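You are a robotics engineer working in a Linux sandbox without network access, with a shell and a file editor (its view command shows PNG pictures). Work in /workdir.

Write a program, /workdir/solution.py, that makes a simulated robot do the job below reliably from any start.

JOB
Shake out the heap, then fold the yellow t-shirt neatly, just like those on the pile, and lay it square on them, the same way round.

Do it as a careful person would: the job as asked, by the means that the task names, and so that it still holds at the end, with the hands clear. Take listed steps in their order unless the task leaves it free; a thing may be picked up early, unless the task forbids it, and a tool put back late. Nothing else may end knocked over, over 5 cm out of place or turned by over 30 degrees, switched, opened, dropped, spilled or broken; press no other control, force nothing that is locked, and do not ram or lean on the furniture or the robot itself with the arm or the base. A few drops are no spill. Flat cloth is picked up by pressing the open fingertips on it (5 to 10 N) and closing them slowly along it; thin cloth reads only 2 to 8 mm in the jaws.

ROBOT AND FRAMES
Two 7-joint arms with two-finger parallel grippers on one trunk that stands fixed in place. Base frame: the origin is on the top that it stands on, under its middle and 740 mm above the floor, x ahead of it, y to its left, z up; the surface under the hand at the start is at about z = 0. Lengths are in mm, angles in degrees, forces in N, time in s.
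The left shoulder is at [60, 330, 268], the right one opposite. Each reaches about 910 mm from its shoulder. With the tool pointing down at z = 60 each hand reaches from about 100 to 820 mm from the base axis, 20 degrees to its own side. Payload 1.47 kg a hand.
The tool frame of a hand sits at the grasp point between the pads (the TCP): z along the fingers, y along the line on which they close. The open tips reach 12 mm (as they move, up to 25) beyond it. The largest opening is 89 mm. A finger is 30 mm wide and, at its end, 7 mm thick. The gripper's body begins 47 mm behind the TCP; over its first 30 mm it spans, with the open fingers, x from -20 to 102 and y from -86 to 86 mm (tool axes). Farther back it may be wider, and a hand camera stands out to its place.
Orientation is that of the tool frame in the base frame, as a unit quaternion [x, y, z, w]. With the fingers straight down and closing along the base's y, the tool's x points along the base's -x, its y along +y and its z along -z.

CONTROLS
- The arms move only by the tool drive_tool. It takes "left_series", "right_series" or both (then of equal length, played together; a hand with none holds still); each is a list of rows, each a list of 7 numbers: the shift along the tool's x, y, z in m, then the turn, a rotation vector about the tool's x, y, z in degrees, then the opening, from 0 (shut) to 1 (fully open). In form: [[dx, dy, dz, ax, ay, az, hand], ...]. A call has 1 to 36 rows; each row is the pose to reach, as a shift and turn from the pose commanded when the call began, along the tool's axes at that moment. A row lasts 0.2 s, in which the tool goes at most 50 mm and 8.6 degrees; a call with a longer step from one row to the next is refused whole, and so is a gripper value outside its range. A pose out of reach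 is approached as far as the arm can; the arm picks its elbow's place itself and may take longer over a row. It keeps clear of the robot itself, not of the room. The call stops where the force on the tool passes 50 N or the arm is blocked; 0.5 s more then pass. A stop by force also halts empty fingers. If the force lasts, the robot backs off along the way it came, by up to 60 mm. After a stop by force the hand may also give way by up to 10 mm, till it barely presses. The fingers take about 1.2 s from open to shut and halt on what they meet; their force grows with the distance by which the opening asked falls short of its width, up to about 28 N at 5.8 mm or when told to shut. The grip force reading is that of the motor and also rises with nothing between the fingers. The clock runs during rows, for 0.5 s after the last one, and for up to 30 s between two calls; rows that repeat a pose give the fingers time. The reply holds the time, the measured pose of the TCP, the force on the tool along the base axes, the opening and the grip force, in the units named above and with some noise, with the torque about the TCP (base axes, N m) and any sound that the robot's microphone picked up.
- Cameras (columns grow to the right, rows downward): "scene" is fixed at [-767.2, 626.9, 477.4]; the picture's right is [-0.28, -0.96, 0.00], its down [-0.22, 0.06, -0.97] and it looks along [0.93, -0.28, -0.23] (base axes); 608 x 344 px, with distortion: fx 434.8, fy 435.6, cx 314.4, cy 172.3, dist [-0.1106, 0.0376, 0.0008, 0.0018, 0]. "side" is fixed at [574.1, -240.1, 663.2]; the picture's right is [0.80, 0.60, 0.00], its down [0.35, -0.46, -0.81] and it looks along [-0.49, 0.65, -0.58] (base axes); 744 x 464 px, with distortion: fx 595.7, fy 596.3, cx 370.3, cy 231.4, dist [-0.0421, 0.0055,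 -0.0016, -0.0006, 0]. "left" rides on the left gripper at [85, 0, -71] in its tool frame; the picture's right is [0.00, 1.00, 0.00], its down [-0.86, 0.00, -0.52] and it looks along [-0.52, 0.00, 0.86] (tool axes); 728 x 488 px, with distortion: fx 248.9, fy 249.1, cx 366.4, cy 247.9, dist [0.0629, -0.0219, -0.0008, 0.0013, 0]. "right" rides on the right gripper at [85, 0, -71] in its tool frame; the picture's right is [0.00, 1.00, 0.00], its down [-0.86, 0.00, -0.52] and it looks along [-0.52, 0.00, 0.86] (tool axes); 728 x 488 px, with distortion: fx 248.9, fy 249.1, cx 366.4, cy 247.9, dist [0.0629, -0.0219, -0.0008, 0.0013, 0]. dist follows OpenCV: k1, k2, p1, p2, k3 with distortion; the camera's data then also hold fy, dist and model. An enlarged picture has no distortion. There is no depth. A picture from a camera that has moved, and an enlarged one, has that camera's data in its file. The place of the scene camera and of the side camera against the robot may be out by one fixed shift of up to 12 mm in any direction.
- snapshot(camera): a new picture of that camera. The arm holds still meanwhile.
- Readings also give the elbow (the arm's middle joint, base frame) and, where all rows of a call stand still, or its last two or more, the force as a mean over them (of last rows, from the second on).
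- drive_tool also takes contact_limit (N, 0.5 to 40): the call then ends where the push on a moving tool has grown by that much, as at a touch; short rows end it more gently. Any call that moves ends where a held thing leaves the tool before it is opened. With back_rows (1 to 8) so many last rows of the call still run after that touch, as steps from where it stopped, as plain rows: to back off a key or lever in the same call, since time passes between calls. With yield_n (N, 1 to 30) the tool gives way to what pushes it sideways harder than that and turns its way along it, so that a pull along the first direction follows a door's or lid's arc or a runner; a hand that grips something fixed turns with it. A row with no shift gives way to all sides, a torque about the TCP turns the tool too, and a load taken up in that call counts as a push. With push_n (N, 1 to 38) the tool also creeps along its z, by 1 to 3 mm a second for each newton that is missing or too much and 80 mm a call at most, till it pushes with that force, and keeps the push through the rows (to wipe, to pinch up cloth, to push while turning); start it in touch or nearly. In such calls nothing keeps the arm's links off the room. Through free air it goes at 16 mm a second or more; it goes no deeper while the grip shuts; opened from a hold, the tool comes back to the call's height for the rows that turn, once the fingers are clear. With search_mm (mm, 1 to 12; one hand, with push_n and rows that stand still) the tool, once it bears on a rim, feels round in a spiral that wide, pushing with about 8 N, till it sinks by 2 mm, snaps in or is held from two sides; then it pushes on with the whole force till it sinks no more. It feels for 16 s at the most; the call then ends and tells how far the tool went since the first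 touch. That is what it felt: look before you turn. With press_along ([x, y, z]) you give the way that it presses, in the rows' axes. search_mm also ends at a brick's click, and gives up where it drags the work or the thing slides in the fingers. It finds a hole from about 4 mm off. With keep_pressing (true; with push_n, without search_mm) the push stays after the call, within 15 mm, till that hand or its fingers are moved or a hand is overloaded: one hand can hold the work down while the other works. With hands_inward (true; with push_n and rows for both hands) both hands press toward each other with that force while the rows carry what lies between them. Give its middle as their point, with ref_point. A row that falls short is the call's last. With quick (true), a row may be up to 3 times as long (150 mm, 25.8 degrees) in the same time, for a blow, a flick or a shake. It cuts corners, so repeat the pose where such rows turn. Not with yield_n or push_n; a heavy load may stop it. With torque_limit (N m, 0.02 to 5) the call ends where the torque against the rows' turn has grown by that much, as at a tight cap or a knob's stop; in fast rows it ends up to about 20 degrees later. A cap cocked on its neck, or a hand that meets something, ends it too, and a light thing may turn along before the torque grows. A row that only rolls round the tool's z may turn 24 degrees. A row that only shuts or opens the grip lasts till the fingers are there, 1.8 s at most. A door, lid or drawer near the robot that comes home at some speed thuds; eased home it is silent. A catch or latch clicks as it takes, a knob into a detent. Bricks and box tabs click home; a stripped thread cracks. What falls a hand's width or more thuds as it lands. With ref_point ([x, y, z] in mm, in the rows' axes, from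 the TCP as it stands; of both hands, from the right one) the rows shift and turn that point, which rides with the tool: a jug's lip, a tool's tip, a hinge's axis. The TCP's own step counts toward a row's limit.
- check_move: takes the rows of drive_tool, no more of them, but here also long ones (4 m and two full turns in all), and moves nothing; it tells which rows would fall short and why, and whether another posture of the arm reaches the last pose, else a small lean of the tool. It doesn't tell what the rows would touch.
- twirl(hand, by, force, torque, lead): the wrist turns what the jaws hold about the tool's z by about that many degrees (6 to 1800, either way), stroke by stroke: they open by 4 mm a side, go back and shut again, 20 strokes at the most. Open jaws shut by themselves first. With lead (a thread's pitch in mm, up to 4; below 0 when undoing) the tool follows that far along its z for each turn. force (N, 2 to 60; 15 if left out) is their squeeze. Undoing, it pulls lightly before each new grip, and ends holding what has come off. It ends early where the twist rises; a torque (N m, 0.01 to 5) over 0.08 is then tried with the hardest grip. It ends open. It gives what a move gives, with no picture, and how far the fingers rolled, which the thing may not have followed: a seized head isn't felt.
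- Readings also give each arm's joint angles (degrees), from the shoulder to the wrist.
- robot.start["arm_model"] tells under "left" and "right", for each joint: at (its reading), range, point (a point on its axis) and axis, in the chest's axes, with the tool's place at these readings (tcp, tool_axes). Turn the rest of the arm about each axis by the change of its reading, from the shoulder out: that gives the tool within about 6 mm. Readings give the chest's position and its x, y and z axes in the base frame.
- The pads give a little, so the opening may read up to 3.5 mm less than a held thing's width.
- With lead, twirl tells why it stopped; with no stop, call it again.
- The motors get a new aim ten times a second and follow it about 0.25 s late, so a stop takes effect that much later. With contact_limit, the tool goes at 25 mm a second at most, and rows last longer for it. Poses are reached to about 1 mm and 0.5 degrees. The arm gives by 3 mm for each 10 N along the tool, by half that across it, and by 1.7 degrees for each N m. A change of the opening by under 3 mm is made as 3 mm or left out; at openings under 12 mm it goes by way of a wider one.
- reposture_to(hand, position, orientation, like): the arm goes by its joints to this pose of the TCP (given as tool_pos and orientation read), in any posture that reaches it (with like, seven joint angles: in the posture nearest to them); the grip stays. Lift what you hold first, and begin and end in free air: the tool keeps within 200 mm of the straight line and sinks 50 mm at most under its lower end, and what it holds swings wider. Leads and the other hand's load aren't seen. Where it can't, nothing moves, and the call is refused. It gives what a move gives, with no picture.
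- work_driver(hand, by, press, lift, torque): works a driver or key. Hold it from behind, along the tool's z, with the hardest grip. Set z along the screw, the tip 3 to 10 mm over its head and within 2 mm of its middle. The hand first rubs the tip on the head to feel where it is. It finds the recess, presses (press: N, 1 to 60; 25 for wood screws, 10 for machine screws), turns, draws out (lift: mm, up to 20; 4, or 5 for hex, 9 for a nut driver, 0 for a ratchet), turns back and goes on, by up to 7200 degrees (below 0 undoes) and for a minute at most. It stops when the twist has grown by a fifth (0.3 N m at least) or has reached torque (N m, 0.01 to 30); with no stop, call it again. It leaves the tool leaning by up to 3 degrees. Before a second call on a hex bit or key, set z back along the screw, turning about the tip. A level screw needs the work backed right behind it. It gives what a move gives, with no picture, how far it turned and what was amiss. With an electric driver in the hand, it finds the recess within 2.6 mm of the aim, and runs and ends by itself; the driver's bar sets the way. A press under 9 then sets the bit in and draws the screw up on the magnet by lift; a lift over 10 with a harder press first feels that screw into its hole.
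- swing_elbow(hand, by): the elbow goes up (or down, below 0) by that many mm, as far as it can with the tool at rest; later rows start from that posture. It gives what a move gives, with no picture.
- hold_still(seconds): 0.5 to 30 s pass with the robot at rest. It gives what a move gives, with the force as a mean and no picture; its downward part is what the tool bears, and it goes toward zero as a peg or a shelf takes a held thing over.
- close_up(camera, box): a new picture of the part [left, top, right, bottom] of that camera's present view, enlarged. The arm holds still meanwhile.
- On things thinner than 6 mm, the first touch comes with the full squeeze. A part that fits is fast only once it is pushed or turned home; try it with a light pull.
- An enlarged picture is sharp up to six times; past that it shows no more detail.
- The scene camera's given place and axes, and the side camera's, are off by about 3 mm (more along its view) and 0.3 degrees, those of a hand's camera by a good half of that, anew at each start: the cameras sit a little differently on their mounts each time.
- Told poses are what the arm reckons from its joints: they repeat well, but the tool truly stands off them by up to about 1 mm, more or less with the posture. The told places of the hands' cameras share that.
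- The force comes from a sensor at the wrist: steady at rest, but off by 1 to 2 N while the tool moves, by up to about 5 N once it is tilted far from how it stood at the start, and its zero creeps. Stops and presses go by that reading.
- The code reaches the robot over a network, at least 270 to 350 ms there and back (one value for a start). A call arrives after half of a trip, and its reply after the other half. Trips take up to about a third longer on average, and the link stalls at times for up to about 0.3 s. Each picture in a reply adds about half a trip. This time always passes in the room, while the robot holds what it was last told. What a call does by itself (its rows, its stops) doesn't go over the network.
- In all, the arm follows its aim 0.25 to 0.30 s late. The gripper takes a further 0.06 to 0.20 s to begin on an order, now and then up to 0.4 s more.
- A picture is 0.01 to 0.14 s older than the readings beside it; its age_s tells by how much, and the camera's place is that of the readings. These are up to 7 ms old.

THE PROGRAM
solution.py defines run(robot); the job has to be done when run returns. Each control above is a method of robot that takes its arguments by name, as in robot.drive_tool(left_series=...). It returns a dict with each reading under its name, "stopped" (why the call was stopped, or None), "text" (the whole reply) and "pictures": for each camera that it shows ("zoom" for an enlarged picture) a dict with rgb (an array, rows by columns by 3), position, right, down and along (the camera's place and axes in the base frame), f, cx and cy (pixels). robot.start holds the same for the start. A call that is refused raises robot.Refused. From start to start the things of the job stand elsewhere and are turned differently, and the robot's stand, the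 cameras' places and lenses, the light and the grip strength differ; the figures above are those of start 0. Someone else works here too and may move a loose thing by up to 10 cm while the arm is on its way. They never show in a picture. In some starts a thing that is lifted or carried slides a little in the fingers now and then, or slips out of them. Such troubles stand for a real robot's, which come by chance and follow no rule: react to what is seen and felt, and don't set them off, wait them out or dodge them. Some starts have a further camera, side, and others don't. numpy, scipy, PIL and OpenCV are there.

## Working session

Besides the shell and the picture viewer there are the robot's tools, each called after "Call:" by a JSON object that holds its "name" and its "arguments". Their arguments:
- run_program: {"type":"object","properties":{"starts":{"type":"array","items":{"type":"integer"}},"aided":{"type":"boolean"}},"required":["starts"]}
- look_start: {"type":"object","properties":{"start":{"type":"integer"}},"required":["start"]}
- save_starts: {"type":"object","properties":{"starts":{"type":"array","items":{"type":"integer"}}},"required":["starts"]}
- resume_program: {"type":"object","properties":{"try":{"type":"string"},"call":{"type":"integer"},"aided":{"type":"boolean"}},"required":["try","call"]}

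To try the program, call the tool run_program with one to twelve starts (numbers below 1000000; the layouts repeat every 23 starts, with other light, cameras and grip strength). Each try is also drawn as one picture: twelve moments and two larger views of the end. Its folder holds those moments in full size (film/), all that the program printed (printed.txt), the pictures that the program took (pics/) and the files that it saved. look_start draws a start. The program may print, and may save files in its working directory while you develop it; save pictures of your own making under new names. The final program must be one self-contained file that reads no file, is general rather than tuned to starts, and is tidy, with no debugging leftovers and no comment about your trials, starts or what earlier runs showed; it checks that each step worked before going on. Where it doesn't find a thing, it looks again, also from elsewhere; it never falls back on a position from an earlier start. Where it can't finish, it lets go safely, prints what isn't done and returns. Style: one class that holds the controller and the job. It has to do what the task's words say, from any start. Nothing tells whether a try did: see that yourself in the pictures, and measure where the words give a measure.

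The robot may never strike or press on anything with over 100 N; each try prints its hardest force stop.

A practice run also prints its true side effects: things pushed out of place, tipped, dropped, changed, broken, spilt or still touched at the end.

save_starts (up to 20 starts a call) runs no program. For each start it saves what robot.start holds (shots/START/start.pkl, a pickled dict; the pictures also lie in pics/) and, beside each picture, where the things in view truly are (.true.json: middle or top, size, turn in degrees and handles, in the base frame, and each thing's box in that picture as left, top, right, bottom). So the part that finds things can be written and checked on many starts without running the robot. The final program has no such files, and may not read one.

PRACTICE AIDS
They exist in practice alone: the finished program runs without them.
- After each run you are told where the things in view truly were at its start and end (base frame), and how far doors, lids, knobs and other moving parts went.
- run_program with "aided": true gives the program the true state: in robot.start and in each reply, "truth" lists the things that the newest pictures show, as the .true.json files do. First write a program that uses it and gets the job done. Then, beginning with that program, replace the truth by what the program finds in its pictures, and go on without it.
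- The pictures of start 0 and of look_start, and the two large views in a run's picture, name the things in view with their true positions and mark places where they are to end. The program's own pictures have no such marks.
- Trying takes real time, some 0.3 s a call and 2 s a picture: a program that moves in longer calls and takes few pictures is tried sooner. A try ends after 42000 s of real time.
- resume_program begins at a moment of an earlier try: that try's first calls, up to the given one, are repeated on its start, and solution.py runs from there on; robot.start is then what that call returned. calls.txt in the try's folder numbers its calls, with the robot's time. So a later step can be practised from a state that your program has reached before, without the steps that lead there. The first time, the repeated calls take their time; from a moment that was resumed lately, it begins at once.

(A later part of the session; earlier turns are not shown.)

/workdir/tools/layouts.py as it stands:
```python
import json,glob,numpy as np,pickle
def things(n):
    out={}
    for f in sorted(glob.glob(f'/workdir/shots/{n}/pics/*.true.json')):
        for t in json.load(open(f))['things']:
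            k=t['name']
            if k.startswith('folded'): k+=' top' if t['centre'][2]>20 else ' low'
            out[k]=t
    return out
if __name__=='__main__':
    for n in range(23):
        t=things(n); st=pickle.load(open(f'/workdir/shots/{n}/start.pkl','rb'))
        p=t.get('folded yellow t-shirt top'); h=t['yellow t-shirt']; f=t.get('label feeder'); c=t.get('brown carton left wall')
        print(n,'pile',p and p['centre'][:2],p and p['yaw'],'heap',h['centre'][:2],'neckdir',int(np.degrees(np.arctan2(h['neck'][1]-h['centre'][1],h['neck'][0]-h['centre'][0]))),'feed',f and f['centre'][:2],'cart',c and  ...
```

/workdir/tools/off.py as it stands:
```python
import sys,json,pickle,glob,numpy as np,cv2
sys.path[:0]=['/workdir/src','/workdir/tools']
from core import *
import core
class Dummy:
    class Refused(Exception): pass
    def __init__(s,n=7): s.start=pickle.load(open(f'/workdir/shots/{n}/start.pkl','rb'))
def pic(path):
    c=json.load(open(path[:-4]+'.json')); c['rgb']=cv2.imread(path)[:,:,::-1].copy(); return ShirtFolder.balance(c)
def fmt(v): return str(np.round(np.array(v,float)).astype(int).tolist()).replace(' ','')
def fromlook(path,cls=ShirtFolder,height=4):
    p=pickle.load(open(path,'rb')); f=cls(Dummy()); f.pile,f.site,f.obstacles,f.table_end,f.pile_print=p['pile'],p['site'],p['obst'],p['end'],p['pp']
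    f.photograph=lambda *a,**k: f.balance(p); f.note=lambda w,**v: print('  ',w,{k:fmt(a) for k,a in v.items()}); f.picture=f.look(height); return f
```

```bash
cd /workdir; sed -n 1020,1400p src/core.py; cat src/dev.py src/t4.py mk.sh
```

```text
        self.move(*self.hoist(across(320, 460, 20)))
        span = self.stretch(most)
        self.shake()
        self.move(across(410, 450, 30), across(405, 410, 30), across(280, 285, 20),
                  across(np.interp(span, (240, 400), (20, 95)), 25), pace=40)
        trust = 0.85 if span > 230 else 0.3
        self.last_held = [(self.tip(hand)[:2], trust * pair[hand].chance) for hand in HANDS]
        self.release({hand: -heading(self.site[2]) for hand in HANDS})

    def shake_by_hem(self, pair):
        """Hang the shirt from the hem's corners, shake it and lay it flat on the site, collar first."""
        cameras = self.pinch_pair(pair, self.site[2] + 90)
        span = length(pair[LEFT].grip - pair[RIGHT].grip) - 4

        def across(u, z, lean=0):
            return {hand: (spot(self.site, u, SIDE[hand] * span / 2, z),
                           lean * heading(self.site[2]), cameras[hand]) for hand in HANDS}

        self.move(*self.hoist(across(190, 310)), across(100, 485, -10))
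        if span < HEM_WIDTH - 56:
            span = self.stretch(HEM_WIDTH - 42)
        self.shake()
        self.move(across(-15, 425, -20), across(20, 370, -15), across(350, 62), pace=35)
        self.move(across(393, 10, 10), pace=20)
        self.last_held = [(self.tip(hand)[:2], 0.7 * max(pair[hand].chance, 0.5)) for hand in HANDS]
        self.release({hand: heading(self.site[2]) for hand in HANDS})

    def swing_round(self, pair):
        """Hang the face-up shirt from the hem's corners, turn it and lay it crosswise on its face."""
        cameras = self.pinch_pair(pair, 180, turns=(-135, -90, -180, -110, -160, -70))
        span = length(pair[LEFT].grip - pair[RIGHT].grip) - 4
        x, y = to_base(self.site, (310, -110)) - (span / 2, 0)

        def along(aside, z, lean=0):
            return self.within_reach({
                hand: (np.array([x + z / 8 - side * span / 2, y + aside, z]), (0, -lean),
                       min(cameras[hand], 70)) for hand, side in SIDE.items()}, 895)

        self.move(*self.hoist(along(70, 480)))
        self.shake()
        self.move(along(65, 400), along(250, 215), along(60, 65), pace=35)
        self.move(along(0, 10, 10), pace=20)
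        self.last_held = [(self.tip(hand)[:2], 0.7 * max(pair[hand].chance, 0.5)) for hand in HANDS]
        self.release({hand: (0, -1) for hand in HANDS})

    def shake_once(self, frame, flaw, done):
        """Shake the shirt in the way that suits how it lies after the shakes done; name that way."""
        if not self.last_held or done[-3:].count("setback") == 3:
            self.shake_heap(self.heap_middle())
            return "heap"
        before, last = done[-2:]
        laid_out = flaw < (3 if last == "hem" else 1.2)
        stitching = self.find_stitching()
        corners = self.find_corners(stitching)
        self.note("corners", corners=corners, hem="", stitching=stitching)
        hem = self.choose_hem(stitching, corners, 2 if laid_out or last == "hem" else -0.7)
        if not hem and last == "swing":
            hem = self.choose_hem(stitching, [corner for corner in corners if corner.held], -7)
        if hem:
            pair, lands_on_face = hem
            if not lands_on_face and last not in ("swing", "setback"):
                self.swing_round(pair)
                return "swing"
            if not (last == "hem" and (laid_out or before == "hem")):
                self.shake_by_hem(pair)
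                return "hem"
        if laid_out or flaw < 3 and (before, last) == ("hem", "shoulders"):
            self.shake_by_pair(self.shoulder_pair(frame), most=0)
            return "shoulders"
        if pair := self.choose_pair(corners):
            self.shake_by_pair(pair)
        elif corner := self.choose_corner(corners):
            self.shake_by_corner(corner)
        else:
            self.shake_heap(self.heap_middle())
        return "corners"

    def spread(self):
        """Shake the shirt out until it lies flat on its face; return its frame and length."""
        done = [None, None]
        while len(done) < 42 and time.monotonic() < self.deadline:
            self.look()
            frame, size, flaw = self.measure_flat()
            leeway = (1 + 0.15 * done.count("shoulders")) * (1 if done[-1] == "hem" else 0.55)
            if flaw < leeway and not self.shirt_print:
                return frame, size
            way = "setback"
            with self.recovering():
                way = self.shake_once(frame, flaw, done)
            done.append(way)
        raise self.Setback("the shirt would not lie flat")

    # ---------------------------------------------------------------- folding

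    def fold_side(self, frame, size, side, half):
        """Peel one side with its sleeve over, low, so that the fold rolls in to half a width."""
        points = to_frame(frame, self.outline) * (1, side)
        outward = side * heading(frame[2] + 90)
        wall_gap = self.table_end[0] - to_base(frame, (size - 28, side * 140))[0]
        hem = size - 28 - np.clip(90 - wall_gap, 0, 22)
        grips = self.choose_grips({
            hand: (spot(frame, u, side * (self.edge(points, [u], 1)[0] - 15), 0), frame[2] + np.array(turns))
            for hand, u, turns in ((LEFT, hem, [0, 30]), (RIGHT, 92, [0, 15]))})
        self.pinch(grips, opening=36, slide={hand: -14 * outward for hand in HANDS})
        holds = {hand: to_frame(frame, self.tip(hand)[:2]) * (1, side) for hand in HANDS}
        # The bend takes up cloth, and fingers set askew hold it further in.
        folds = {hand: half + bend + askew * (self.aim[hand][1] - frame[2])
                 for hand, bend, askew in ((LEFT, 1, 0.1), (RIGHT, -2, 0.3))}

        def peeled(part, z, lean):
            return {hand: (spot(frame, u, side * (v - 2 * part * (v - folds[hand])), z), lean * outward)
                    for hand, (u, v) in holds.items()}

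        self.move(peeled(0.04, 26, 10), peeled(0.2, 42, 30), peeled(0.45, 48, 45), peeled(0.7, 45, 50),
                  peeled(0.92, 34, 50), peeled(1, 18, 45), pace=20)
        self.release({hand: -outward for hand in HANDS})

    def check_side(self, frame, size, side, half):
        self.look()
        edge = side * self.edge(to_frame(frame, self.outline), np.linspace(60, size - 25, 14), side)
        self.note("edges", side=side, edge=edge)
        if np.abs(edge - half).max() > 22:
            raise self.Setback("a side did not fold in straight")

    def measure_strip(self, frame):
        """Frame (collar to hem) and length of the shirt with its sides turned in."""
        points = to_frame(frame, self.outline)
        low, high = points[:, 0].min(), points[:, 0].max()
        stations = np.linspace(low + 50, high - 25, 12)
        left, right = (self.edge(points, stations, side) for side in (1, -1))
        self.note("strip", low=low, high=high, left=left, right=right)
        slope, offset = np.polyfit(stations, (left + right) / 2, 1)
        origin = to_base(frame, (low, offset + slope * low))
        return np.append(origin, frame[2] + bearing((1, slope))), high - low

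    def fold_in_half(self, frame, top):
        """Lift the collar end with both flaps and lay it over the hem, so that the top layer is that long."""
        points = to_frame(frame, self.outline)
        ahead = heading(frame[2])
        inward = {hand: -side * heading(frame[2] + 90) for hand, side in SIDE.items()}
        wishes = {}
        for hand, side in SIDE.items():
            u, v = points[(side * points[:, 1] - 0.9 * points[:, 0]).argmax()]
            wishes[hand] = (spot(frame, u + 9, side * max(side * v - 12, 66), 0),
                            frame[2] + side * np.array([70, 55]), 7 * inward[hand])
        self.pinch(self.choose_grips(wishes), opening=46, slide={hand: 21 * ahead for hand in HANDS})
        holds = {hand: to_frame(frame, self.tip(hand)[:2]) for hand in HANDS}

        def across(collar, z, lean, way):
            return {hand: (spot(frame, collar + way * u, v, z), 7 * inward[hand] - lean * ahead)
                    for hand, (u, v) in holds.items()}

        self.move(across(-10, 60, 5, 1), across(-28, 140, 10, 1), across(-38, 200, 10, 1), pace=30)
        collar = 2 * top + 36 - HEM_DRAG
        self.move(across(collar - 160, 180, 20, -1), across(collar - 102, 148, 27, -1),
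                  across(collar - 46, 94, 33, -1), across(collar - 14, 50, 40, -1), pace=30)
        self.move(across(collar - 5, 24, 42, -1), pace=12)
        self.release({hand: ahead for hand in HANDS})

    def fold(self, frame, size):
        """Turn both sides in, flatten the sleeves and fold the strip in half."""
        top, width = 2 * self.pile[1] + (10, -2)
        for side in (-1, 1):
            self.fold_side(frame, size, side, width / 2)
            self.check_side(frame, size, side, width / 2)
        strip, size = self.measure_strip(frame)
        self.pat(strip, [(u, v) for v, way in ((-55, 1), (0, -1), (55, 1)) for u in (165, 130, 95)[::way]]
                 + [(size - 30, v) for v in (50, -50)])
        self.fold_in_half(strip, top)

    # ---------------------------------------------------------------- stacking

    def square_up(self, outline, way):
        """Frame and half sizes of a folded shirt by the run of its sides, and how far anything juts."""
        frame, half = self.rectangle(outline, way)
        for _ in range(3):
            points = to_frame(frame, outline)
            along, across = np.linspace(-0.75, 0.55, 12) * half[0], np.linspace(-0.6, 0.6, 9) * half[1]
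            left, right = (self.edge(points, along, side) for side in (1, -1))
            near = self.edge(points[:, ::-1], across, -1)
            tilt = (np.polyfit(along, left + right, 1)[0] - np.polyfit(across, near, 1)[0]) / 3
            low = np.array([np.median(near), np.median(right)])
            high = np.array([points[:, 0].max(), np.median(left)])
            frame = np.append(to_base(frame, (low + high) / 2), frame[2] + bearing((1, tilt)))
            half = (high - low) / 2
        return frame, half, (np.abs(to_frame(frame, outline)) - half).max()

    def measure_package(self, leeway):
        """Frame (fold to collar) and half sizes of the folded shirt, and its print in that frame."""
        picture = self.look(height=12)
        mark = self.print_near(picture, 22, self.outline.mean(axis=0), 80)
        if mark is None:
            raise self.Setback("the folded shirt does not show its print")
        frame, half, jut = self.square_up(self.outline, mark[2])
        mark = np.append(to_frame(frame, mark[:2]), wrap(mark[2] - frame[2]))
        misfit = 2 * (half - self.pile[1]) - (7, 2)
        flaws = dict(length=abs(misfit[0]) / 20, width=abs(misfit[1]) / 20, jut=jut / 15,
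                     fill=(1 - self.shirt.sum() / (4 * half.prod())) / 0.13,
                     middle=abs(mark[1]) / 18, turn=abs(mark[2]) / 11)
        self.note("package", frame=frame, size=2 * half, mark=mark, **flaws)
        if max(flaws.values()) > leeway:
            raise self.Setback("the shirt is not folded like those on the pile")
        return frame, half, mark

    def package_grips(self, frame, half):
        """Grips at both sides of the folded shirt, nearer the fold where the hands lack room."""
        points = to_frame(frame, self.outline)
        inward = {hand: -side * heading(frame[2] + 90) for hand, side in SIDE.items()}
        choices = []
        for nearer in range(0, 41, 8):
            u = 78 - nearer - half[0]
            grips = self.choose_grips({
                hand: (spot(frame, u, self.edge(points, [u], side)[0] - 4 * side, 0),
                       frame[2] - side * np.array([0, 20]), 15 * inward[hand])
                for hand, side in SIDE.items()})
            tried = any(length(grips[LEFT][0][:2] - point) < 12 for point in self.missed)
            choices.append((max(self.effort(grips), 52) + nearer / 2 + 100 * tried, grips))
        return min(choices, key=lambda choice: choice[0])[1]

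    def stack(self, frame, half):
        """Carry the folded shirt by its sides and lay it on the pile, collar first."""
        self.follow_pile(self.photograph_pile(self.pile[0]), least=4)
        pile, pile_half, height = self.pile
        column = to_frame(pile, SHOULDER[LEFT][:2])
        away = np.clip(column, -pile_half, pile_half) - column
        shift = np.clip(COLUMN_ROOM - length(away), 0, 12) * heading(bearing(away))
        pile = np.append(to_base(pile, shift + (9, -1)), pile[2])
        self.pinch(self.package_grips(frame, half), opening=48,
                   slide={hand: -20 * side * heading(frame[2] + 90) for hand, side in SIDE.items()})
        holds = {hand: to_frame(frame, self.tip(hand)[:2]) for hand in HANDS}
        turns = {hand: self.aim[hand][1] - frame[2] for hand in HANDS}
        longer = max(half[0] - holds[LEFT][0] - 150, 0)
        clear = height + longer + 160
        # On the way the left hand keeps far enough out for its elbow to stay off the wall.
        midway = (2 * frame + pile) / 3
        detour = max(SHOULDER[LEFT][0] + 345 - to_base(midway, holds[LEFT])[0], 40)

        def over(place, ahead, z, slack=0):
            return self.within_reach({
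                hand: (spot(place, u + ahead, v - SIDE[hand] * slack, z),
                       -15 * SIDE[hand] * heading(place[2] + 90), place[2] + turns[hand])
                for hand, (u, v) in holds.items()}, 919)

        self.move(over(frame, 5, 70, 1), over(frame, 20 + longer, clear, 2), pace=25)
        self.on_pile = True
        self.move(over(midway, detour, clear, 2), over(pile, 75 + longer, clear, 2), pace=30)
        self.move(over(pile, 75 + longer, height + longer + 115, 2), over(pile, 40, height + 75, 1),
                  over(pile, 0, height + 42), over(pile, longer / 2 - 22, height + 26), pace=15)
        self.move(over(pile, 0, height + 20, -2), pace=10)
        self.release({hand: SIDE[hand] * heading(pile[2] + 90) for hand in HANDS}, opening=32)
        self.pat(pile, [(u, v) for v, way in ((-55, 1), (0, -1), (55, 1))
                        for u in (36, -4, -44, -94)[::way]], height)

    def check_stack(self, mark, leeway):
        """See that the shirt's print lies where it belongs and that nothing juts over the pile."""
        if self.find_shirt(self.photograph(*self.lookout()), 4):
            self.on_pile = False
            raise self.Setback("the shirt lies beside the pile")
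        pile, half, height = self.pile
        picture = self.photograph_pile(pile)
        seen = self.print_near(picture, height + 28, pile, 80)
        blobs = self.blobs(self.cloth_mask(self.top_view(picture, height + 18)), 20000)
        if seen is None or not blobs:
            raise self.Setback("the shirt does not lie face up on the pile")
        points = to_frame(pile, blobs[0])
        jut = np.array([points.max(axis=0), -points.min(axis=0)]) - half - (5, 0)
        shift, turn = to_frame(pile, seen[:2]) - mark[:2], wrap(seen[2] - pile[2] - mark[2])
        self.note("placed", jut=jut, shift=shift, turn=turn)
        if max(jut.max() / 21, jut.sum(axis=0).max() / 25, length(shift) / 18, abs(turn) / 10) > leeway:
            raise self.Setback("the shirt does not lie square on the pile")

    # ---------------------------------------------------------------- the job

    def take_back(self):
        """Lift a shirt that went on the pile badly off it again."""
        pile, _, height = self.pile
        if not self.find_shirt(self.photograph(*self.lookout()), 4):
            self.shake_heap(spot(pile, 0, -20, height))
        self.on_pile = False

    def attempt(self, leeway):
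        if self.on_pile:
            self.take_back()
        self.fold(*self.spread())
        for _ in range(3):
            frame, half, mark = self.measure_package(leeway)
            with self.recovering():
                self.stack(frame, half)
            if self.on_pile:
                return self.check_stack(mark, leeway)
        raise self.Setback("the folded shirt could not be picked up")

    def run(self):
        try:
            self.survey()
            for leeway in np.linspace(1, 1.5, 6):
                try:
                    self.attempt(leeway)
                    print("The shirt lies folded on the pile.")
                    return
                except self.Setback as setback:
                    self.recover(setback)
                if time.monotonic() > self.deadline:
                    break
            print("Not done: the shirt does not lie neatly folded on the pile.")
        except self.Setback as setback:
            print(f"Not done, the shirt is not on the pile: {setback}.")


def run(robot):
    ShirtFolder(robot).run()


# ------------------------------------------------------------------ development wrapper
import time, os, traceback, pickle
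def fmt(v):
    if isinstance(v,(tuple,list)) and any(isinstance(a,np.ndarray) for a in v): return '('+' '.join(fmt(a) for a in v)+')'
    if isinstance(v,dict): return '{'+' '.join(f'{k[0] if k in HANDS else k}:{fmt(a)}' for k,a in v.items())+'}'
    try:
        a=np.array(v,float); return str(np.round(a).astype(int).tolist()).replace(' ','') if a.ndim else f'{float(a):.1f}'
    except Exception: return str(v)
class Dev(ShirtFolder):
    def __init__(s,robot):
        s.t0=time.time(); s.n=0; s.k=0; s.f=open('log.txt','w'); s.im=None; super().__init__(robot)
    def out(s,t): s.f.write(f"[{s.n} {s.state['time_s']:.0f}s r{time.time()-s.t0:.0f}] {t}\n"); s.f.flush()
    def note(s,what,**v):
        if what=='corners':
            if s.im is not None:
                P=lambda p:tuple(np.round(np.asarray(p[:2])-MAP_CORNER).astype(int).tolist())
                for q in s.outline[v['stitching']>0.04]: cv2.circle(s.im,P(q),2,(255,0,255),-1)
                for c in v['corners']: cv2.circle(s.im,P(c.point),int(2+16*c.chance),(0,0,0) if c.held else (255,255,255),2)
                s.flush()
            return s.out('# corners '+' '.join(f"{fmt(c.point)}{c.chance:.2f}{'*'*c.held}" for c in v['corners'] if c.chance>.1)+f" hem={v['hem']}")
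        s.out('# '+what+' '+' '.join(f'{k}={fmt(a)}' for k,a in v.items()))
    def call(s,control,**a):
        s.n+=1
        try: r=super().call(control,**a)
        except s.Setback as e: s.show(control+' !! '+str(e)); raise
        if control not in('close_up','snapshot'):
            extra=' '.join(k for k in a if k in('quick','push_n','contact_limit'))
            txt=' | '.join(l[:160] for l in r['text'].split('\n') if 'reach' in l[:150] or 'sound' in l[:30] or 'heard' in l[:60])
            s.show(control[:5]+' '+extra+' '+(r.get('stopped') or '')[:90]+txt)
        return r
    def show(s,t):
        st=s.state
        s.out('  '+' '.join(f"{h[0]}{fmt(s.tip(h))}t{np.degrees(np.arccos(min(1,-s.pose(h)[1].apply([0,0,1])[2]))):.0f} F{length(st[h+'_contact_force']):.0f} w{s.width(h)}" for h in HANDS)+' '+' '.join(fmt(st[h+'_joint angles']) for h in HANDS)+' '+t)
    def truth(s):
        t=s.state.get('truth'); t=t.get('things',[]) if isinstance(t,dict) else t or []
        for x in t:
            if x['name']=='yellow t-shirt' and s.im is not None:
                for c,col in zip(x['own_corners']+[x['neck']],[(0,0,255)]*2+[(255,0,0)]*2+[(0,160,0)]): cv2.drawMarker(s.im,tuple(np.round(np.array(c[:2])-MAP_CORNER).astype(int).tolist()),col,1,10,2)
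                s.flush()
            if x['name']=='yellow t-shirt': s.note('truth',own=x['own_corners'],neck=x['neck'],open=str(x['lies_open']),top=x['top_z'])
            if x['name'].startswith('folded') and x['centre'][2]>20: s.note('truepile',c=x['centre'],yaw=x['yaw']+90)
    def photograph(s,*a,**k):
        p=super().photograph(*a,**k); s.last=p; return p
    def draw(s,tag,height=4,outline=True):
        s.flush(); v=s.top_view(s.last,height); s.im=np.ascontiguousarray(np.clip(v*170,0,255).astype(np.uint8)[:,:,::-1]); s.k+=1; s.tag=f'v{s.k:02d}_{tag}'
        P=lambda p:np.round(np.asarray(p)-MAP_CORNER).astype(np.int32)
        for fr,half,h in s.obstacles+([s.pile] if s.pile else []): cv2.polylines(s.im,[P(to_base(fr,half*[(1,1),(1,-1),(-1,-1),(-1,1)]))],True,(255,0,0),1)
        if s.site is not None: cv2.polylines(s.im,[P(to_base(s.site,[(0,55),(40,140),(415,157),(415,-157),(40,-140),(0,-55)]))],True,(255,255,0),1)
        s.flush()
    def flush(s):
        if s.im is None: return
        y=int(s.table_end[1]) if np.isfinite(s.table_end[1]) else 730
        if 'end' in s.tag: y+=70
        im=np.ascontiguousarray(s.im[max(y-780+400,0):y+350,100:730].transpose(1,0,2)[::-1,::-1]); cv2.imwrite(s.tag+'.jpg',im,[1,92])
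    def look(s,*a,**k):
        p=super().look(*a,**k); s.draw('look',*a,**k); s.note('look '+s.tag,area=s.shirt.sum()/1000,print=s.shirt_print); s.truth()
        pickle.dump({k:v for k,v in p.items() if k!='balanced'}|{'pile':s.pile,'site':s.site,'obst':s.obstacles,'end':s.table_end,'pp':s.pile_print,'held':s.last_held},open(s.tag+'.pkl','wb')); return p
    def pinch(s,grips,*a,**k):
        s.note('pinch',g=grips)
        if s.im is not None:
            for h,g in grips.items():
                c=g[0][:2]-MAP_CORNER; d=heading(g[2]+90)*k.get('opening',40)/2
                cv2.line(s.im,tuple(np.round(c-d).astype(int).tolist()),tuple(np.round(c+d).astype(int).tolist()),(0,200,0) if h==LEFT else (255,0,255),3)
            s.flush()
        return super().pinch(grips,*a,**k)
    def recover(s,e): s.note('setback '+str(e)); return super().recover(e)
    def survey(s):
        super().survey(); s.note('survey',end=s.table_end,pile=s.pile,mark=s.pile_print,site=s.site,obst=' '.join(fmt(o) for o in s.obstacles)); s.truth(); s.draw('pile',s.pile[2])
def _wrap(name):
    def f(s,*a,**k):
        s.note('>> '+name); return getattr(ShirtFolder,name)(s,*a,**k)
    setattr(Dev,name,f)
for _n in dir(ShirtFolder):
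    if _n!='shake_once' and _n.startswith(('pat','back_off','take_back','shake_','swing','fold_','set_','stack','carry','mend')): _wrap(_n)
def variant(tag):
    for k in range(50):
        try: os.mkdir(f'/workdir/exp/claims/{tag}_{k}'); return k
        except FileExistsError: pass
def script(d): d.run()
def run(robot):
    d=Dev(robot)
    try: script(d)
    except Exception: d.out(traceback.format_exc()); print(traceback.format_exc().strip().split('\n')[-1][-80:])
    d.out('end')
def load(d,path):
    p=pickle.load(open('/workdir/runs/'+path+'_look.pkl','rb')); d.pile,d.site,d.obstacles,d.table_end,d.pile_print,d.last_held=p['pile'],p['site'],p['obst'],p['end'],p['pp'],p['held']
def filming(d,cams=('left','scene'),split=True,size=170):
    """take pictures after every drive call (and every stop of a move)"""
    call,move=d.call,d.move; d.shots=0; d.film=True
    def shoot():
        d.shots+=1; c=(d.tip(RIGHT)+d.tip(LEFT))/2 if d.focus is None else d.focus; ims=[]
        for cam in cams:
            if cam in HANDS: p=call('close_up',camera=cam,box=[114,60,614,394])['pictures']['zoom']
            else:
                q=d.robot.start['pictures'].get(cam) if not hasattr(d,'cams') else d.cams.get(cam)
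                if q is None: d.cams=getattr(d,'cams',{}); q=d.cams[cam]=call('snapshot',camera=cam)['pictures'][cam]
                r=np.array([q['right'],q['down'],q['along']])@(np.array(c)-q['position']); x,y=q['cx']+q['f']*r[0]/r[2],q['cy']+q['f']*r[1]/r[2]; h=q['f']*size/r[2]; H,W=q['rgb'].shape[:2]
                x=np.clip(x,1.5*h,W-1.5*h); y=np.clip(y,h,H-h)
                p=call('close_up',camera=cam,box=[int(max(x-1.5*h,0)),int(max(y-h,0)),int(min(x+1.5*h,W)),int(min(y+h,H))])['pictures']['zoom']
            ims.append(cv2.resize(p['rgb'][:,:,::-1],(390,260),interpolation=cv2.INTER_AREA))
        im=np.ascontiguousarray(np.vstack(ims)); cv2.putText(im,str(d.shots),(3,16),0,0.6,(0,0,255),2); cv2.imwrite(f'f{d.shots:02d}.jpg',im); d.note(f'shot {d.shots}')
    def call2(control,**a):
        r=call(control,**a)
        if control=='drive_tool' and d.film and min(d.tip(h)[2] for h in HANDS)<getattr(d,"zfilm",400) and (d.held or d.washeld): shoot()
        d.washeld=3 if d.held else max(d.washeld-1,0)
        return r
    def move2(*stops,**k):
        if split and d.film and d.held:
            for s in stops: r=move(s,**k)
            return r
        return move(*stops,**k)
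    d.call,d.move,d.washeld,d.focus=call2,move2,0,None
def side_view(d,c,name,size=170):
    d.park(RIGHT); d.shots=getattr(d,'shots',0)+1
    d.cams=getattr(d,'cams',{}); q=d.cams.get('scene')
    if q is None: q=d.cams['scene']=d.call('snapshot',camera='scene')['pictures']['scene']
    r=np.array([q['right'],q['down'],q['along']])@(np.array(c)-q['position']); x,y=q['cx']+q['f']*r[0]/r[2],q['cy']+q['f']*r[1]/r[2]; h=q['f']*size/r[2]/1.5; H,W=q['rgb'].shape[:2]
    x=np.clip(x,1.5*h,W-1.5*h); y=np.clip(y,h,H-h)
    p=d.call('close_up',camera='scene',box=[int(max(x-1.5*h,0)),int(max(y-h,0)),int(min(x+1.5*h,W)),int(min(y+h,H))])['pictures']['zoom']
    im=np.ascontiguousarray(cv2.resize(p['rgb'][:,:,::-1],(390,260),interpolation=cv2.INTER_AREA)); cv2.putText(im,name,(3,16),0,0.6,(0,0,255),2); cv2.imwrite(f'f{d.shots:02d}.jpg',im)
CAP=15500
def script(d):
    once,package,check=d.shake_once,d.measure_package,d.check_stack
    def once2(*a):
        if time.time()-d.t0>CAP: raise KeyError('cap')
        return once(*a)
    def package2(*a):
        try: return package(*a)
        finally: side_view(d,[*d.outline.mean(0),20],'package')
    def check2(*a):
        try: return check(*a)
        finally: d.draw('end',d.pile[2]+18,False); d.truth(); side_view(d,[*d.pile[0][:2],40],'pile')
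    d.shake_once,d.measure_package,d.check_stack=once2,package2,check2
    d.run()
#!/bin/sh
cd /workdir; cat src/core.py src/dev.py $1 > solution.py; python3 -c "import ast;ast.parse(open('solution.py').read())"
```

```bash
cd /workdir; cp src/core.py exp/core_v9.py; cat tools/chain.py; cat tools/replay.py; cat tools/fake.py | head -120
```

```text
import sys; sys.path.insert(0,"/workdir/tools")
from replay import *
g=ShirtFolder.guard; ref=[]
def guard(s,rows):
    try: g(s,rows)
    except s.Setback as e: ref.append(str(e)+str([fmt(r[0]) for r in rows[-1].values()]))
ShirtFolder.guard=guard
what=sys.argv[1].split(',')
for s in strips():
    if len(sys.argv)>2 and not any(a in s for a in sys.argv[2].split(',')): continue
    d,v=s.split('/'); k=int(v[1:])
    for name in what:
        j={'turn':k-2,'right':k-2,'left':k-2,'half':k,'stack':k+1}[name]
        if not glob.glob(f'/workdir/runs/{d}/v{j:02d}_look.pkl'): continue
        f,rec=situation(f'{d}/v{j:02d}'); ref.clear(); cams=[]
        pinch=f.pinch; f.pinch=lambda grips,**k:(cams.extend(g[2]-f.site[2] for g in grips.values()),pinch(grips,**k))
        if name=='half': f.fold_in_half(f.measure_strip(f.site)[0],229)
        elif name=='stack':
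            f.pat=lambda *a:None; f.stack(*f.square_up(f.outline,f.site[2])[:2])
        elif name=='turn': f.turn_over(*f.measure_flat()[:2])
        else: f.fold_side(*f.measure_flat()[:2],-1 if name=='right' else 1,91)
        print(d[1:3],d[9:].rjust(2),int(f.table_end[1]),name,fmt(cams),brief(rec),*ref)
        if len(sys.argv)>3: show(rec)
import sys,re; sys.path.insert(0,'/workdir/tools')
from fake import *
def situation(path):
    """fake robot at a logged look"""
    n=int(re.search(r'start(\d+)',path)[1]); r=Fake(7); f=ShirtFolder(r); p=pickle.load(open(f'/workdir/runs/{path}_look.pkl','rb'))
    f.pile,f.site,f.obstacles,f.table_end,f.pile_print,f.last_held=p['pile'],p['site'],p['obst'],np.array([715,p['end'][1]]),p['pp'],p['held']
    f.find_shirt(f.balance(p),4); f.follow_pile=lambda *a,**k:None; f.find_dragged_hem=lambda *a:283; rec=[]
    def photo(x,y,box=None):
        f.park(RIGHT); f.travel({LEFT:f.goal(LEFT,(x-62,y,380),(12,0),0)}); return p
    f.photograph=photo
    def hook(kind,like):
        f.state=r.st; S={h:f.spheres(h,*f.pose(h)) for h in HANDS}; row={'kind':kind}
        for h in HANDS:
            c,reach=S[h]; tip,rot=f.pose(h); z=rot.apply([0,0,1]); q=f.posture(h,tip,rot); g=f.room_gaps(c)[0]
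            own=(length(c[0,FINGERS:HAND_PARTS,None]-c[0,None,-4:])-RADII[-4:]-RADII[FINGERS:HAND_PARTS,None]).min()
            row[h]=dict(tip=tip,lean=np.degrees(np.arccos(min(1,-z[2]))),to=bearing(z),room=g[:HAND_PARTS].min(),elbow=g[ELBOW],own=own,reach=reach[0],j2=q[1],j6=q[5],j7=abs(q[6]))
        d=length(S[LEFT][0][0][:,None]-S[RIGHT][0][0])-RADII-RADII[:,None]
        row['apart']=d.min(); row['hands']=d[:HAND_PARTS,:HAND_PARTS].min(); rec.append(row)
    r.hook=hook; photo(485,f.site[1]+40); rec.clear()
    return f,rec
def show(rec,step=1):
    for x in rec[::step]: print('  ',x['kind'],round(x['apart']),round(x['hands']),*(f"{fmt(x[h]['tip'])} {x[h]['lean']:.0f}>{x[h]['to']:.0f} rm{x[h]['room']:.0f} el{x[h]['elbow']:.0f} own{x[h]['own']:.0f} re{x[h]['reach']:.0f}" for h in HANDS))
def brief(rec):
    if not rec: return ''
    push=[x for x in rec if x['kind']=='push']; m=lambda h,k:min(x[h][k] for x in rec)
    return f"apart{min(x['apart'] for x in rec):4.0f} hands{min(x['hands'] for x in rec):4.0f} elbow{m(LEFT,'elbow'):4.0f} j2{m(LEFT,'j2'):4.0f} "+' | '.join(f"room{m(h,'room'):4.0f} own{m(h,'own'):4.0f} re{m(h,'reach'):4.0f}-{max(x[h]['reach'] for x in rec):3.0f} lean{max(x[h]['lean'] for x in rec):3.0f} p{push[0][h]['lean'] if push else -1:3.0f}" for h in HANDS)
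def strips():
    for d in sorted(glob.glob('/workdir/runs/0[45][5-9]_start*')):
        tag=None
        for l in open(d+'/log.txt'):
            m=re.search(r'# look (v\d+)',l)
            if m: tag=m[1]
            if '>> fold_in_half' in l: yield d.split('/')[-1]+'/'+tag
import sys,time; sys.path.insert(0,'/workdir/tools')
from off import *
from layouts import things
class Fake(Dummy):
    def __init__(s,n):
        super().__init__(n); s.st={k:v for k,v in s.start.items() if k!='pictures'}; s.time=0
    def reposture_to(s,hand,position,orientation,like):
        s.st=dict(s.st); s.st[hand+'_tool_pos']=position; s.st[hand+'_orientation']=orientation; s.st['stopped']=None; s.hook('repo',like); return s.st
    def hold_still(s,seconds): return s.st
    def swing_elbow(s,**k): return s.st
    def drive_tool(s,quick=False,**k):
        s.st=dict(s.st); s.st['stopped']=None
        st0=dict(s.st); n=len(k.get('left_series',k.get('right_series'))); assert n<=36
        for i in range(n):
            for h in HANDS:
                if h+'_series' not in k: continue
                row=np.array(k[h+'_series'][i]); prev=np.array(k[h+'_series'][i-1]) if i else np.zeros(7); m=3 if quick else 1
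                assert length(row[:3]-prev[:3])<=0.05*m and np.degrees((Rotation.from_rotvec(prev[3:6],degrees=True).inv()*Rotation.from_rotvec(row[3:6],degrees=True)).magnitude())<=8.6*m
                r=Rotation.from_quat(st0[h+'_orientation'])
                s.st[h+'_tool_pos']=(st0[h+'_tool_pos']+r.apply(row[:3]*1000)).tolist(); s.st[h+'_orientation']=(r*Rotation.from_rotvec(row[3:6],degrees=True)).as_quat().tolist(); s.st[h+'_gripper_width']=max(4,row[6]*89)
            s.time+=0.2; s.hook('push' if 'push_n' in k else 'row',None)
        s.time+=0.9
        return s.st
FLAT=[(0,52),(14,0),(0,-52),(35,-135),(70,-185),(160,-178),(150,-146),(415,-157),(415,157),(150,146),(160,178),(70,185),(35,135)]
def dense(P):
    P=np.array(P,float); return np.concatenate([np.linspace(a,b,int(length(a-b))+2) for a,b in zip(P,np.roll(P,-1,0))])
def setup(n):
    r=Fake(n); f=ShirtFolder(r); t=things(n); p=t['folded yellow t-shirt top']; fy=t['label feeder']['centre'][1]
    f.table_end=np.array([715,fy+642.]); f.pile=(np.array([*p['centre'][:2],p['yaw']+90]),np.array([108,90.]),36); f.pile_print=f.pile[0]
    f.obstacles=[(np.array([526,fy-20,0.]),np.array([60,80.]),78),(np.array([498,fy-20,0.]),np.array([60,58.]),78),(np.array([327,fy-260,0.]),np.array([97,170.]),8)]
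    f.site=f.choose_site(); f.follow_pile=lambda *a,**k:None; f.find_dragged_hem=lambda fr:250
    def photo(x,y,box=None):
        f.park(RIGHT); f.travel({LEFT:f.goal(LEFT,(x-62,y,380),(12,0),0)})
    f.photograph=photo
    return r,f,t
def shape(f,P,frame=None):
    f.outline=np.round(to_base(f.site if frame is None else frame,dense(P))).astype(np.int32); f.shirt=f.paint(f.outline)
def trial(n,only=None,verbose=False):
    r,f,t=setup(n); rec=[]
    def hook(kind,like):
        f.state=r.st; S={h:f.spheres(h,*f.pose(h)) for h in HANDS}; row={'kind':kind}
        for h in HANDS:
            c,reach=S[h]; tip,rot=f.pose(h); z=rot.apply([0,0,1]); q=f.posture(h,tip,rot)
            own=(length(c[0,FINGERS:HAND_PARTS,None]-c[0,None,-4:])-RADII[-4:]-RADII[FINGERS:HAND_PARTS,None]).min()
            row[h]=dict(tip=tip,lean=np.degrees(np.arccos(min(1,-z[2]))),to=bearing(z),side=np.degrees(np.arcsin(abs(rot.apply([0,1,0])[2]))),room=f.room_gaps(c)[0,FINGERS:HAND_PARTS].min(),elbow=f.room_gaps(c)[0,ELBOW],own=own,reach=reach[0],j6=q[5],j7=abs(q[6]))
        row['apart']=(length(S[LEFT][0][0][:,None]-S[RIGHT][0][0])-RADII-RADII[:,None]).min(); rec.append(row)
    r.hook=hook; print(n,'site',fmt(f.site),'pile',fmt(f.pile[0]))
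    hem=lambda u,w:{h:to_base(f.site,(u,SIDE[h]*w)) for h in HANDS}
    c=np.array([*t['yellow t-shirt']['centre'][:2],0]); strip=[(0,52),(14,0),(0,-52),(20,-90),(415,-90),(415,90),(20,90)]
    pk=np.append(to_base(f.site,(230,0)),f.site[2])
    from types import SimpleNamespace as NS
    def pair(a,b):
        a,b=to_base(f.site,a),to_base(f.site,b); d=(a-b)/length(a-b)
        return {LEFT:NS(point=a,grip=np.append(a-20*d,0),chance=1),RIGHT:NS(point=b,grip=np.append(b+20*d,0),chance=1)}
    acts=[('heap',[(90,90),(-90,90),(-90,-90),(90,-90)],c,lambda:f.shake_heap(f.heap_middle())),('tip',FLAT,None,lambda:f.shake_by_corner(pair((380,20),(0,0))[LEFT])),('diag',FLAT,None,lambda:f.shake_by_pair(pair((440,55),(-20,-60)))),
     ('slv',FLAT,None,lambda:f.shake_by_pair(pair((10,170),(300,-20)))),('hemL',FLAT,None,lambda:f.shake_by_hem(pair((320,160),(10,160)))),('hemR',FLAT,None,lambda:f.shake_by_hem(pair((320,-160),(10,-160)))),('hemN',FLAT,None,lambda:f.shake_by_hem(pair((0,157),(0,-157)))),('hem',FLAT,None,lambda:f.shake_by_hem(pair((415,157),(415,-157)))),('swing',FLAT,None,lambda:f.swing_round(pair((415,157),(415,-157)))),('swingN',FLAT,None,lambda:f.swing_round(pair((0,157),(0,-157)))),('swingA',FLAT,None,lambda:f.swing_round(pair((400,100),(150,-90)))),('swingB',FLAT,None,lambda:f.swing_round(pair((100,150),(320,-70)))),('odd',FLAT,None,lambda:f.shake_by_pair(pair((200,-130),(-20,100)))),('hemS',FLAT,None,lambda:f.shake_by_hem(pair((325,-110),(15,-110)))),
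     ('right',FLAT,None,lambda:f.fold_side(f.site,425,-1,91)),('left',FLAT,None,lambda:f.fold_side(f.site,425,1,91)),('half',strip,None,lambda:f.fold_in_half(f.site,229)),
     ('stack',[(112,94),(112,-94),(-112,-94),(-112,94)],pk,lambda:f.stack(pk,np.array([112,94.])))]
    for name,P,fr,act in acts:
        if only and name not in only: continue
        f.photograph(485,f.site[1]+40); rec.clear(); shape(f,P,fr); t0=time.time(); T=r.time; err=''
        try: act()
        except f.Setback as e: err='!!'+str(e); f.held.clear()
        if not rec: print(name,err); continue
        push=[x for x in rec if x['kind']=='push']
        print(f' {name:5} {r.time-T:2.0f}s cpu{time.time()-t0:.1f} apart{min(x["apart"] for x in rec):4.0f} '+' | '.join(f"room{min(x[h]['room'] for x in rec):4.0f} el{min(x[h]['elbow'] for x in rec):4.0f} reach{min(x[h]['reach'] for x in rec):4.0f}-{max(x[h]['reach'] for x in rec):3.0f} lean{max(x[h]['lean'] for x in rec):3.0f} j6{min(x[h]['j6'] for x in rec):4.0f} j7{max(x[h]['j7'] for x in rec):4.0f} p{push[0][h]['lean'] if push else -1:3.0f}/{push[0][h]['side'] if push else -1:2.0f}" for h in HANDS),err)
        if verbose:
            for x in rec: print('    ',x['kind'],round(x['apart']),*(f"{fmt(x[h]['tip'])} {x[h]['lean']:.0f}>{x[h]['to']:.0f} room{x[h]['room']:.0f} el{x[h]['elbow']:.0f} re{x[h]['reach']:.0f} j6 {x[h]['j6']:.0f}" for h in HANDS))
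if __name__=='__main__':
    ns=[int(a) for a in sys.argv[1].split(',')]
    for n in ns:
        if len(sys.argv)>2 and sys.argv[2]=='site': r,f,t=setup(n); print(n,fmt(f.site),fmt(f.pile[0]),end=' ; ')
        else: trial(n,sys.argv[2].split(',') if len(sys.argv)>2 and sys.argv[2]!='all' else None,len(sys.argv)>3)
```

```bash
cd /workdir; time python3 tools/chain.py half 049 2>&1 | cut -c1-220; python3 tools/half.py 048,049 | cut -c1-260
```

```text
49 230 740 half [53,-72] apart  11 hands  11 elbow 168 j2 -59 room   8 own  60 re 189-546 lean 38 p 22 | room   6 own 192 re 371-628 lean 29 p  7
49 232 633 half [57,-68] apart   5 hands   5 elbow  17 j2 -60 room  10 own  77 re 180-529 lean 43 p 33 | room  10 own 192 re 313-627 lean 29 p 25
49 232 633 half [68,-72] apart   2 hands   2 elbow  56 j2 -62 room   8 own  63 re 183-531 lean 42 p 19 | room  11 own 192 re 323-627 lean 31 p 29
49 233 535 half [77,-63] apart   1 hands   1 elbow   3 j2 -25 room  20 own 126 re 196-524 lean 43 p  3 | room   7 own 169 re 233-622 lean 34 p  7
49 237 635 half [57,-68] apart   3 hands   3 elbow  29 j2 -61 room   8 own  73 re 180-533 lean 43 p 37 | room  11 own 192 re 348-629 lean 30 p 14
49 238 631 half [73,-67] apart  -5 hands  -5 elbow  22 j2 -56 room   7 own  73 re 186-535 lean 43 p 18 | room   7 own 192 re 295-625 lean 35 p 28 the hands would meet['[215,200,11]', '[252,73,13]']
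49 238 631 half [71,-69] apart   1 hands   1 elbow  35 j2 -58 room   8 own  80 re 186-532 lean 43 p 16 | room   7 own 192 re 300-628 lean 29 p 29
49 240 736 half [59,-66] apart  13 hands  13 elbow 176 j2 -64 room   7 own  51 re 187-540 lean 42 p 28 | room   7 own 192 re 371-627 lean 27 p  7
49 242 536 half [59,-66] apart   7 hands   7 elbow   2 j2 -24 room   8 own 126 re 191-490 lean 43 p  3 | room  11 own 164 re 215-628 lean 38 p 14
49 243 636 half [73,-67] apart   0 hands   0 elbow  27 j2 -61 room   7 own  68 re 182-535 lean 43 p 29 | room   7 own 192 re 300-628 lean 35 p 29
49 244 584 half [79,-61] apart  -1 hands  -1 elbow   8 j2 -35 room  33 own 114 re 186-498 lean 43 p  3 | room  11 own 192 re 314-628 lean 33 p  7
49 245 529 half [56,-69] apart   9 hands   9 elbow -11 j2 -26 room  21 own 130 re 197-519 lean 45 p 11 | room   7 own 187 re 236-627 lean 34 p 14
49 247 730 half [58,-67] apart   2 hands   2 elbow 123 j2 -64 room  17 own  45 re 153-545 lean 45 p 45 | room   8 own 192 re 371-628 lean 38 p 28
49 247 730 half [59,-66] apart  -5 hands  -5 elbow 135 j2 -62 room   8 own  56 re 165-558 lean 45 p 45 | room   7 own 192 re 371-627 lean 39 p 28
49 249 533 half [53,-72] apart   9 hands   9 elbow -18 j2 -29 room   8 own 117 re 185-535 lean 42 p 17 | room   8 own 192 re 281-622 lean 34 p  7
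48 116 v10 site10 strip[217,261,11] w181/184 L[45,65]t28w5.5 R[41,-62]t7w4.8 pk[229,-7]-1 [234,193] m[-11,-6,-3] grip 5.1 5.1 wide36
48 121 v13 site10 strip[217,257,13] w173/182 L[38,55]t30w3.9 R[48,-68]t7w3.9 pk[228,3]-0 [225,179] m[-10,-4,0] grip 7.3 5.7 wide9
48 123 v13 site14 strip[222,117,18] w175/181 L[51,57]t26w4.3 R[46,-66]t18w9.2 pk[221,-2]+3 [230,185] m[-14,-11,0] no room for the right
48 130 v23 site14 strip[189,-21,21] w176/178 L[48,62]t7w5.2 R[51,-68]t7w4.0 pk[214,-3]+1 [224,181] m[-16,-1,-1] grip 7.6 5.6 stopped in row 5 (lef
48 131 v12 site14 strip[207,142,10] w160/170 L[51,58]t32w3.0 R[43,-57]t29w4.6 pk[212,-7]+7 [217,173] m[-19,-5,-6] grip 6.1 8.7 wide10
48 132 v15 site12 strip[210,248,13] w167/172 L[46,56]t30w8.8 R[50,-63]t7w6.0 pk[229,3]-3 [237,169] m[-12,2,-2] grip 6.4 6.8 wide8
48 133 v10 site10 strip[230,69,10] w170/177 L[51,63]t3w4.8 R[42,-65]t12w5.6 pk[217,0]+2 [221,182] m[-14,-8,-4] grip 4.8 6.8 wide11
48 135 v12 site14 strip[200,28,16] w176/178 L[49,69]t7w5.1 R[47,-65]t7w4.4 pk[219,0]-0 [228,179] m[-20,1,1] grip 9.1 4.8 wide15
48 136 v13 site10 strip[193,56,11] w166/173 L[39,55]t10w7.9 R[35,-58]t18w3.1 pk[223,7]-3 [225,175] m[-20,-3,-3] grip 7.2 7.9 wide1
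49 230 v09 site10 strip[214,291,8] w174/182 L[43,56]t22w3.2 R[56,-69]t7w4.8 pk[237,1]-1 [236,184] m[-15,-9,1] grip 4.4 8.0 wide21
49 232 v12 site12 strip[199,141,14] w166/173 L[55,56]t33w4.8 R[53,-61]t25w3.5 pk[196,3]+4 [197,179] m[-21,-2,-11] the shirt is not fold
49 232 v26 site12 strip[206,178,10] w166/170 L[46,62]t19w0.0 R[45,-62]t29w4.0 the hands would meet 
49 233 v14 site10 strip[200,8,17] w178/176 L[52,67]t3w3.2 R[44,-66]t7w3.6 pk[219,2]+0 [228,182] m[-15,-1,-2] grip 7.2 6.8 wide18
49 237 v15 site14 strip[217,151,16] w168/185 L[45,62]t37w2.4 R[58,-59]t14w4.5 pk[204,-7]+6 [214,188] m[-24,-16,-3] grip 5.6 4.5 wide18
49 238 v13 site14 strip[209,129,17] w166/170 the hands would meet 
49 238 v24 site14 strip[208,147,15] w171/178 L[58,60]t16w2.4 R[29,-57]t29w2.8 pk[217,1]+2 [216,197] m[-17,-1,-6] grip 3.2 8.0 wide53
49 240 v27 site10 strip[216,233,14] w172/178 L[43,58]t28w3.1 R[42,-60]t7w8.0 pk[239,0]+2 [225,184] m[-12,-2,1] grip 7.1 10.1 wide16
49 242 v16 site18 strip[184,10,22] w167/171 L[45,56]t3w6.8 R[43,-59]t13w5.9 pk[219,-1]-1 [225,171] m[-12,-10,-5] grip 7.2 6.8 wide9
49 243 v12 site12 strip[205,140,15] w173/177 L[54,67]t29w6.5 R[42,-61]t30w5.2 pk[220,-11]+6 [219,187] m[-14,-7,1] grip 7.6 6.8 wide18
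49 244 v13 site18 strip[244,30,31] w179/192 L[62,71]t4w5.6 R[50,-59]t7w4.8 pk[212,1]+4 [221,201] m[-18,6,4] the shirt is not fold
49 245 v12 site14 strip[188,26,15] w178/182 L[52,68]t11w4.8 R[44,-64]t14w5.3 pk[229,-2]+6 [227,183] m[-11,-10,-7] grip 7.3 4.0 wide25
49 247 v13 site18 strip[223,211,22] w189/190 L[60,72]t45w4.3 R[50,-60]t28w5.3 pk[213,-7]+6 [212,188] m[-18,-5,-7] grip 5.9 5.9 wide48
49 247 v26 site18 strip[238,218,22] w165/174 the hands would meet 
49 249 v19 site10 strip[210,76,8] w191/186 L[51,73]t17w4.6 R[53,-76]t7w6.5 pk[221,-2]-1 [227,200] m[-6,-3,-9] grip 4.9 8.7 wide37
real	0m18.150s
user	0m17.656s
sys	0m0.306s
```

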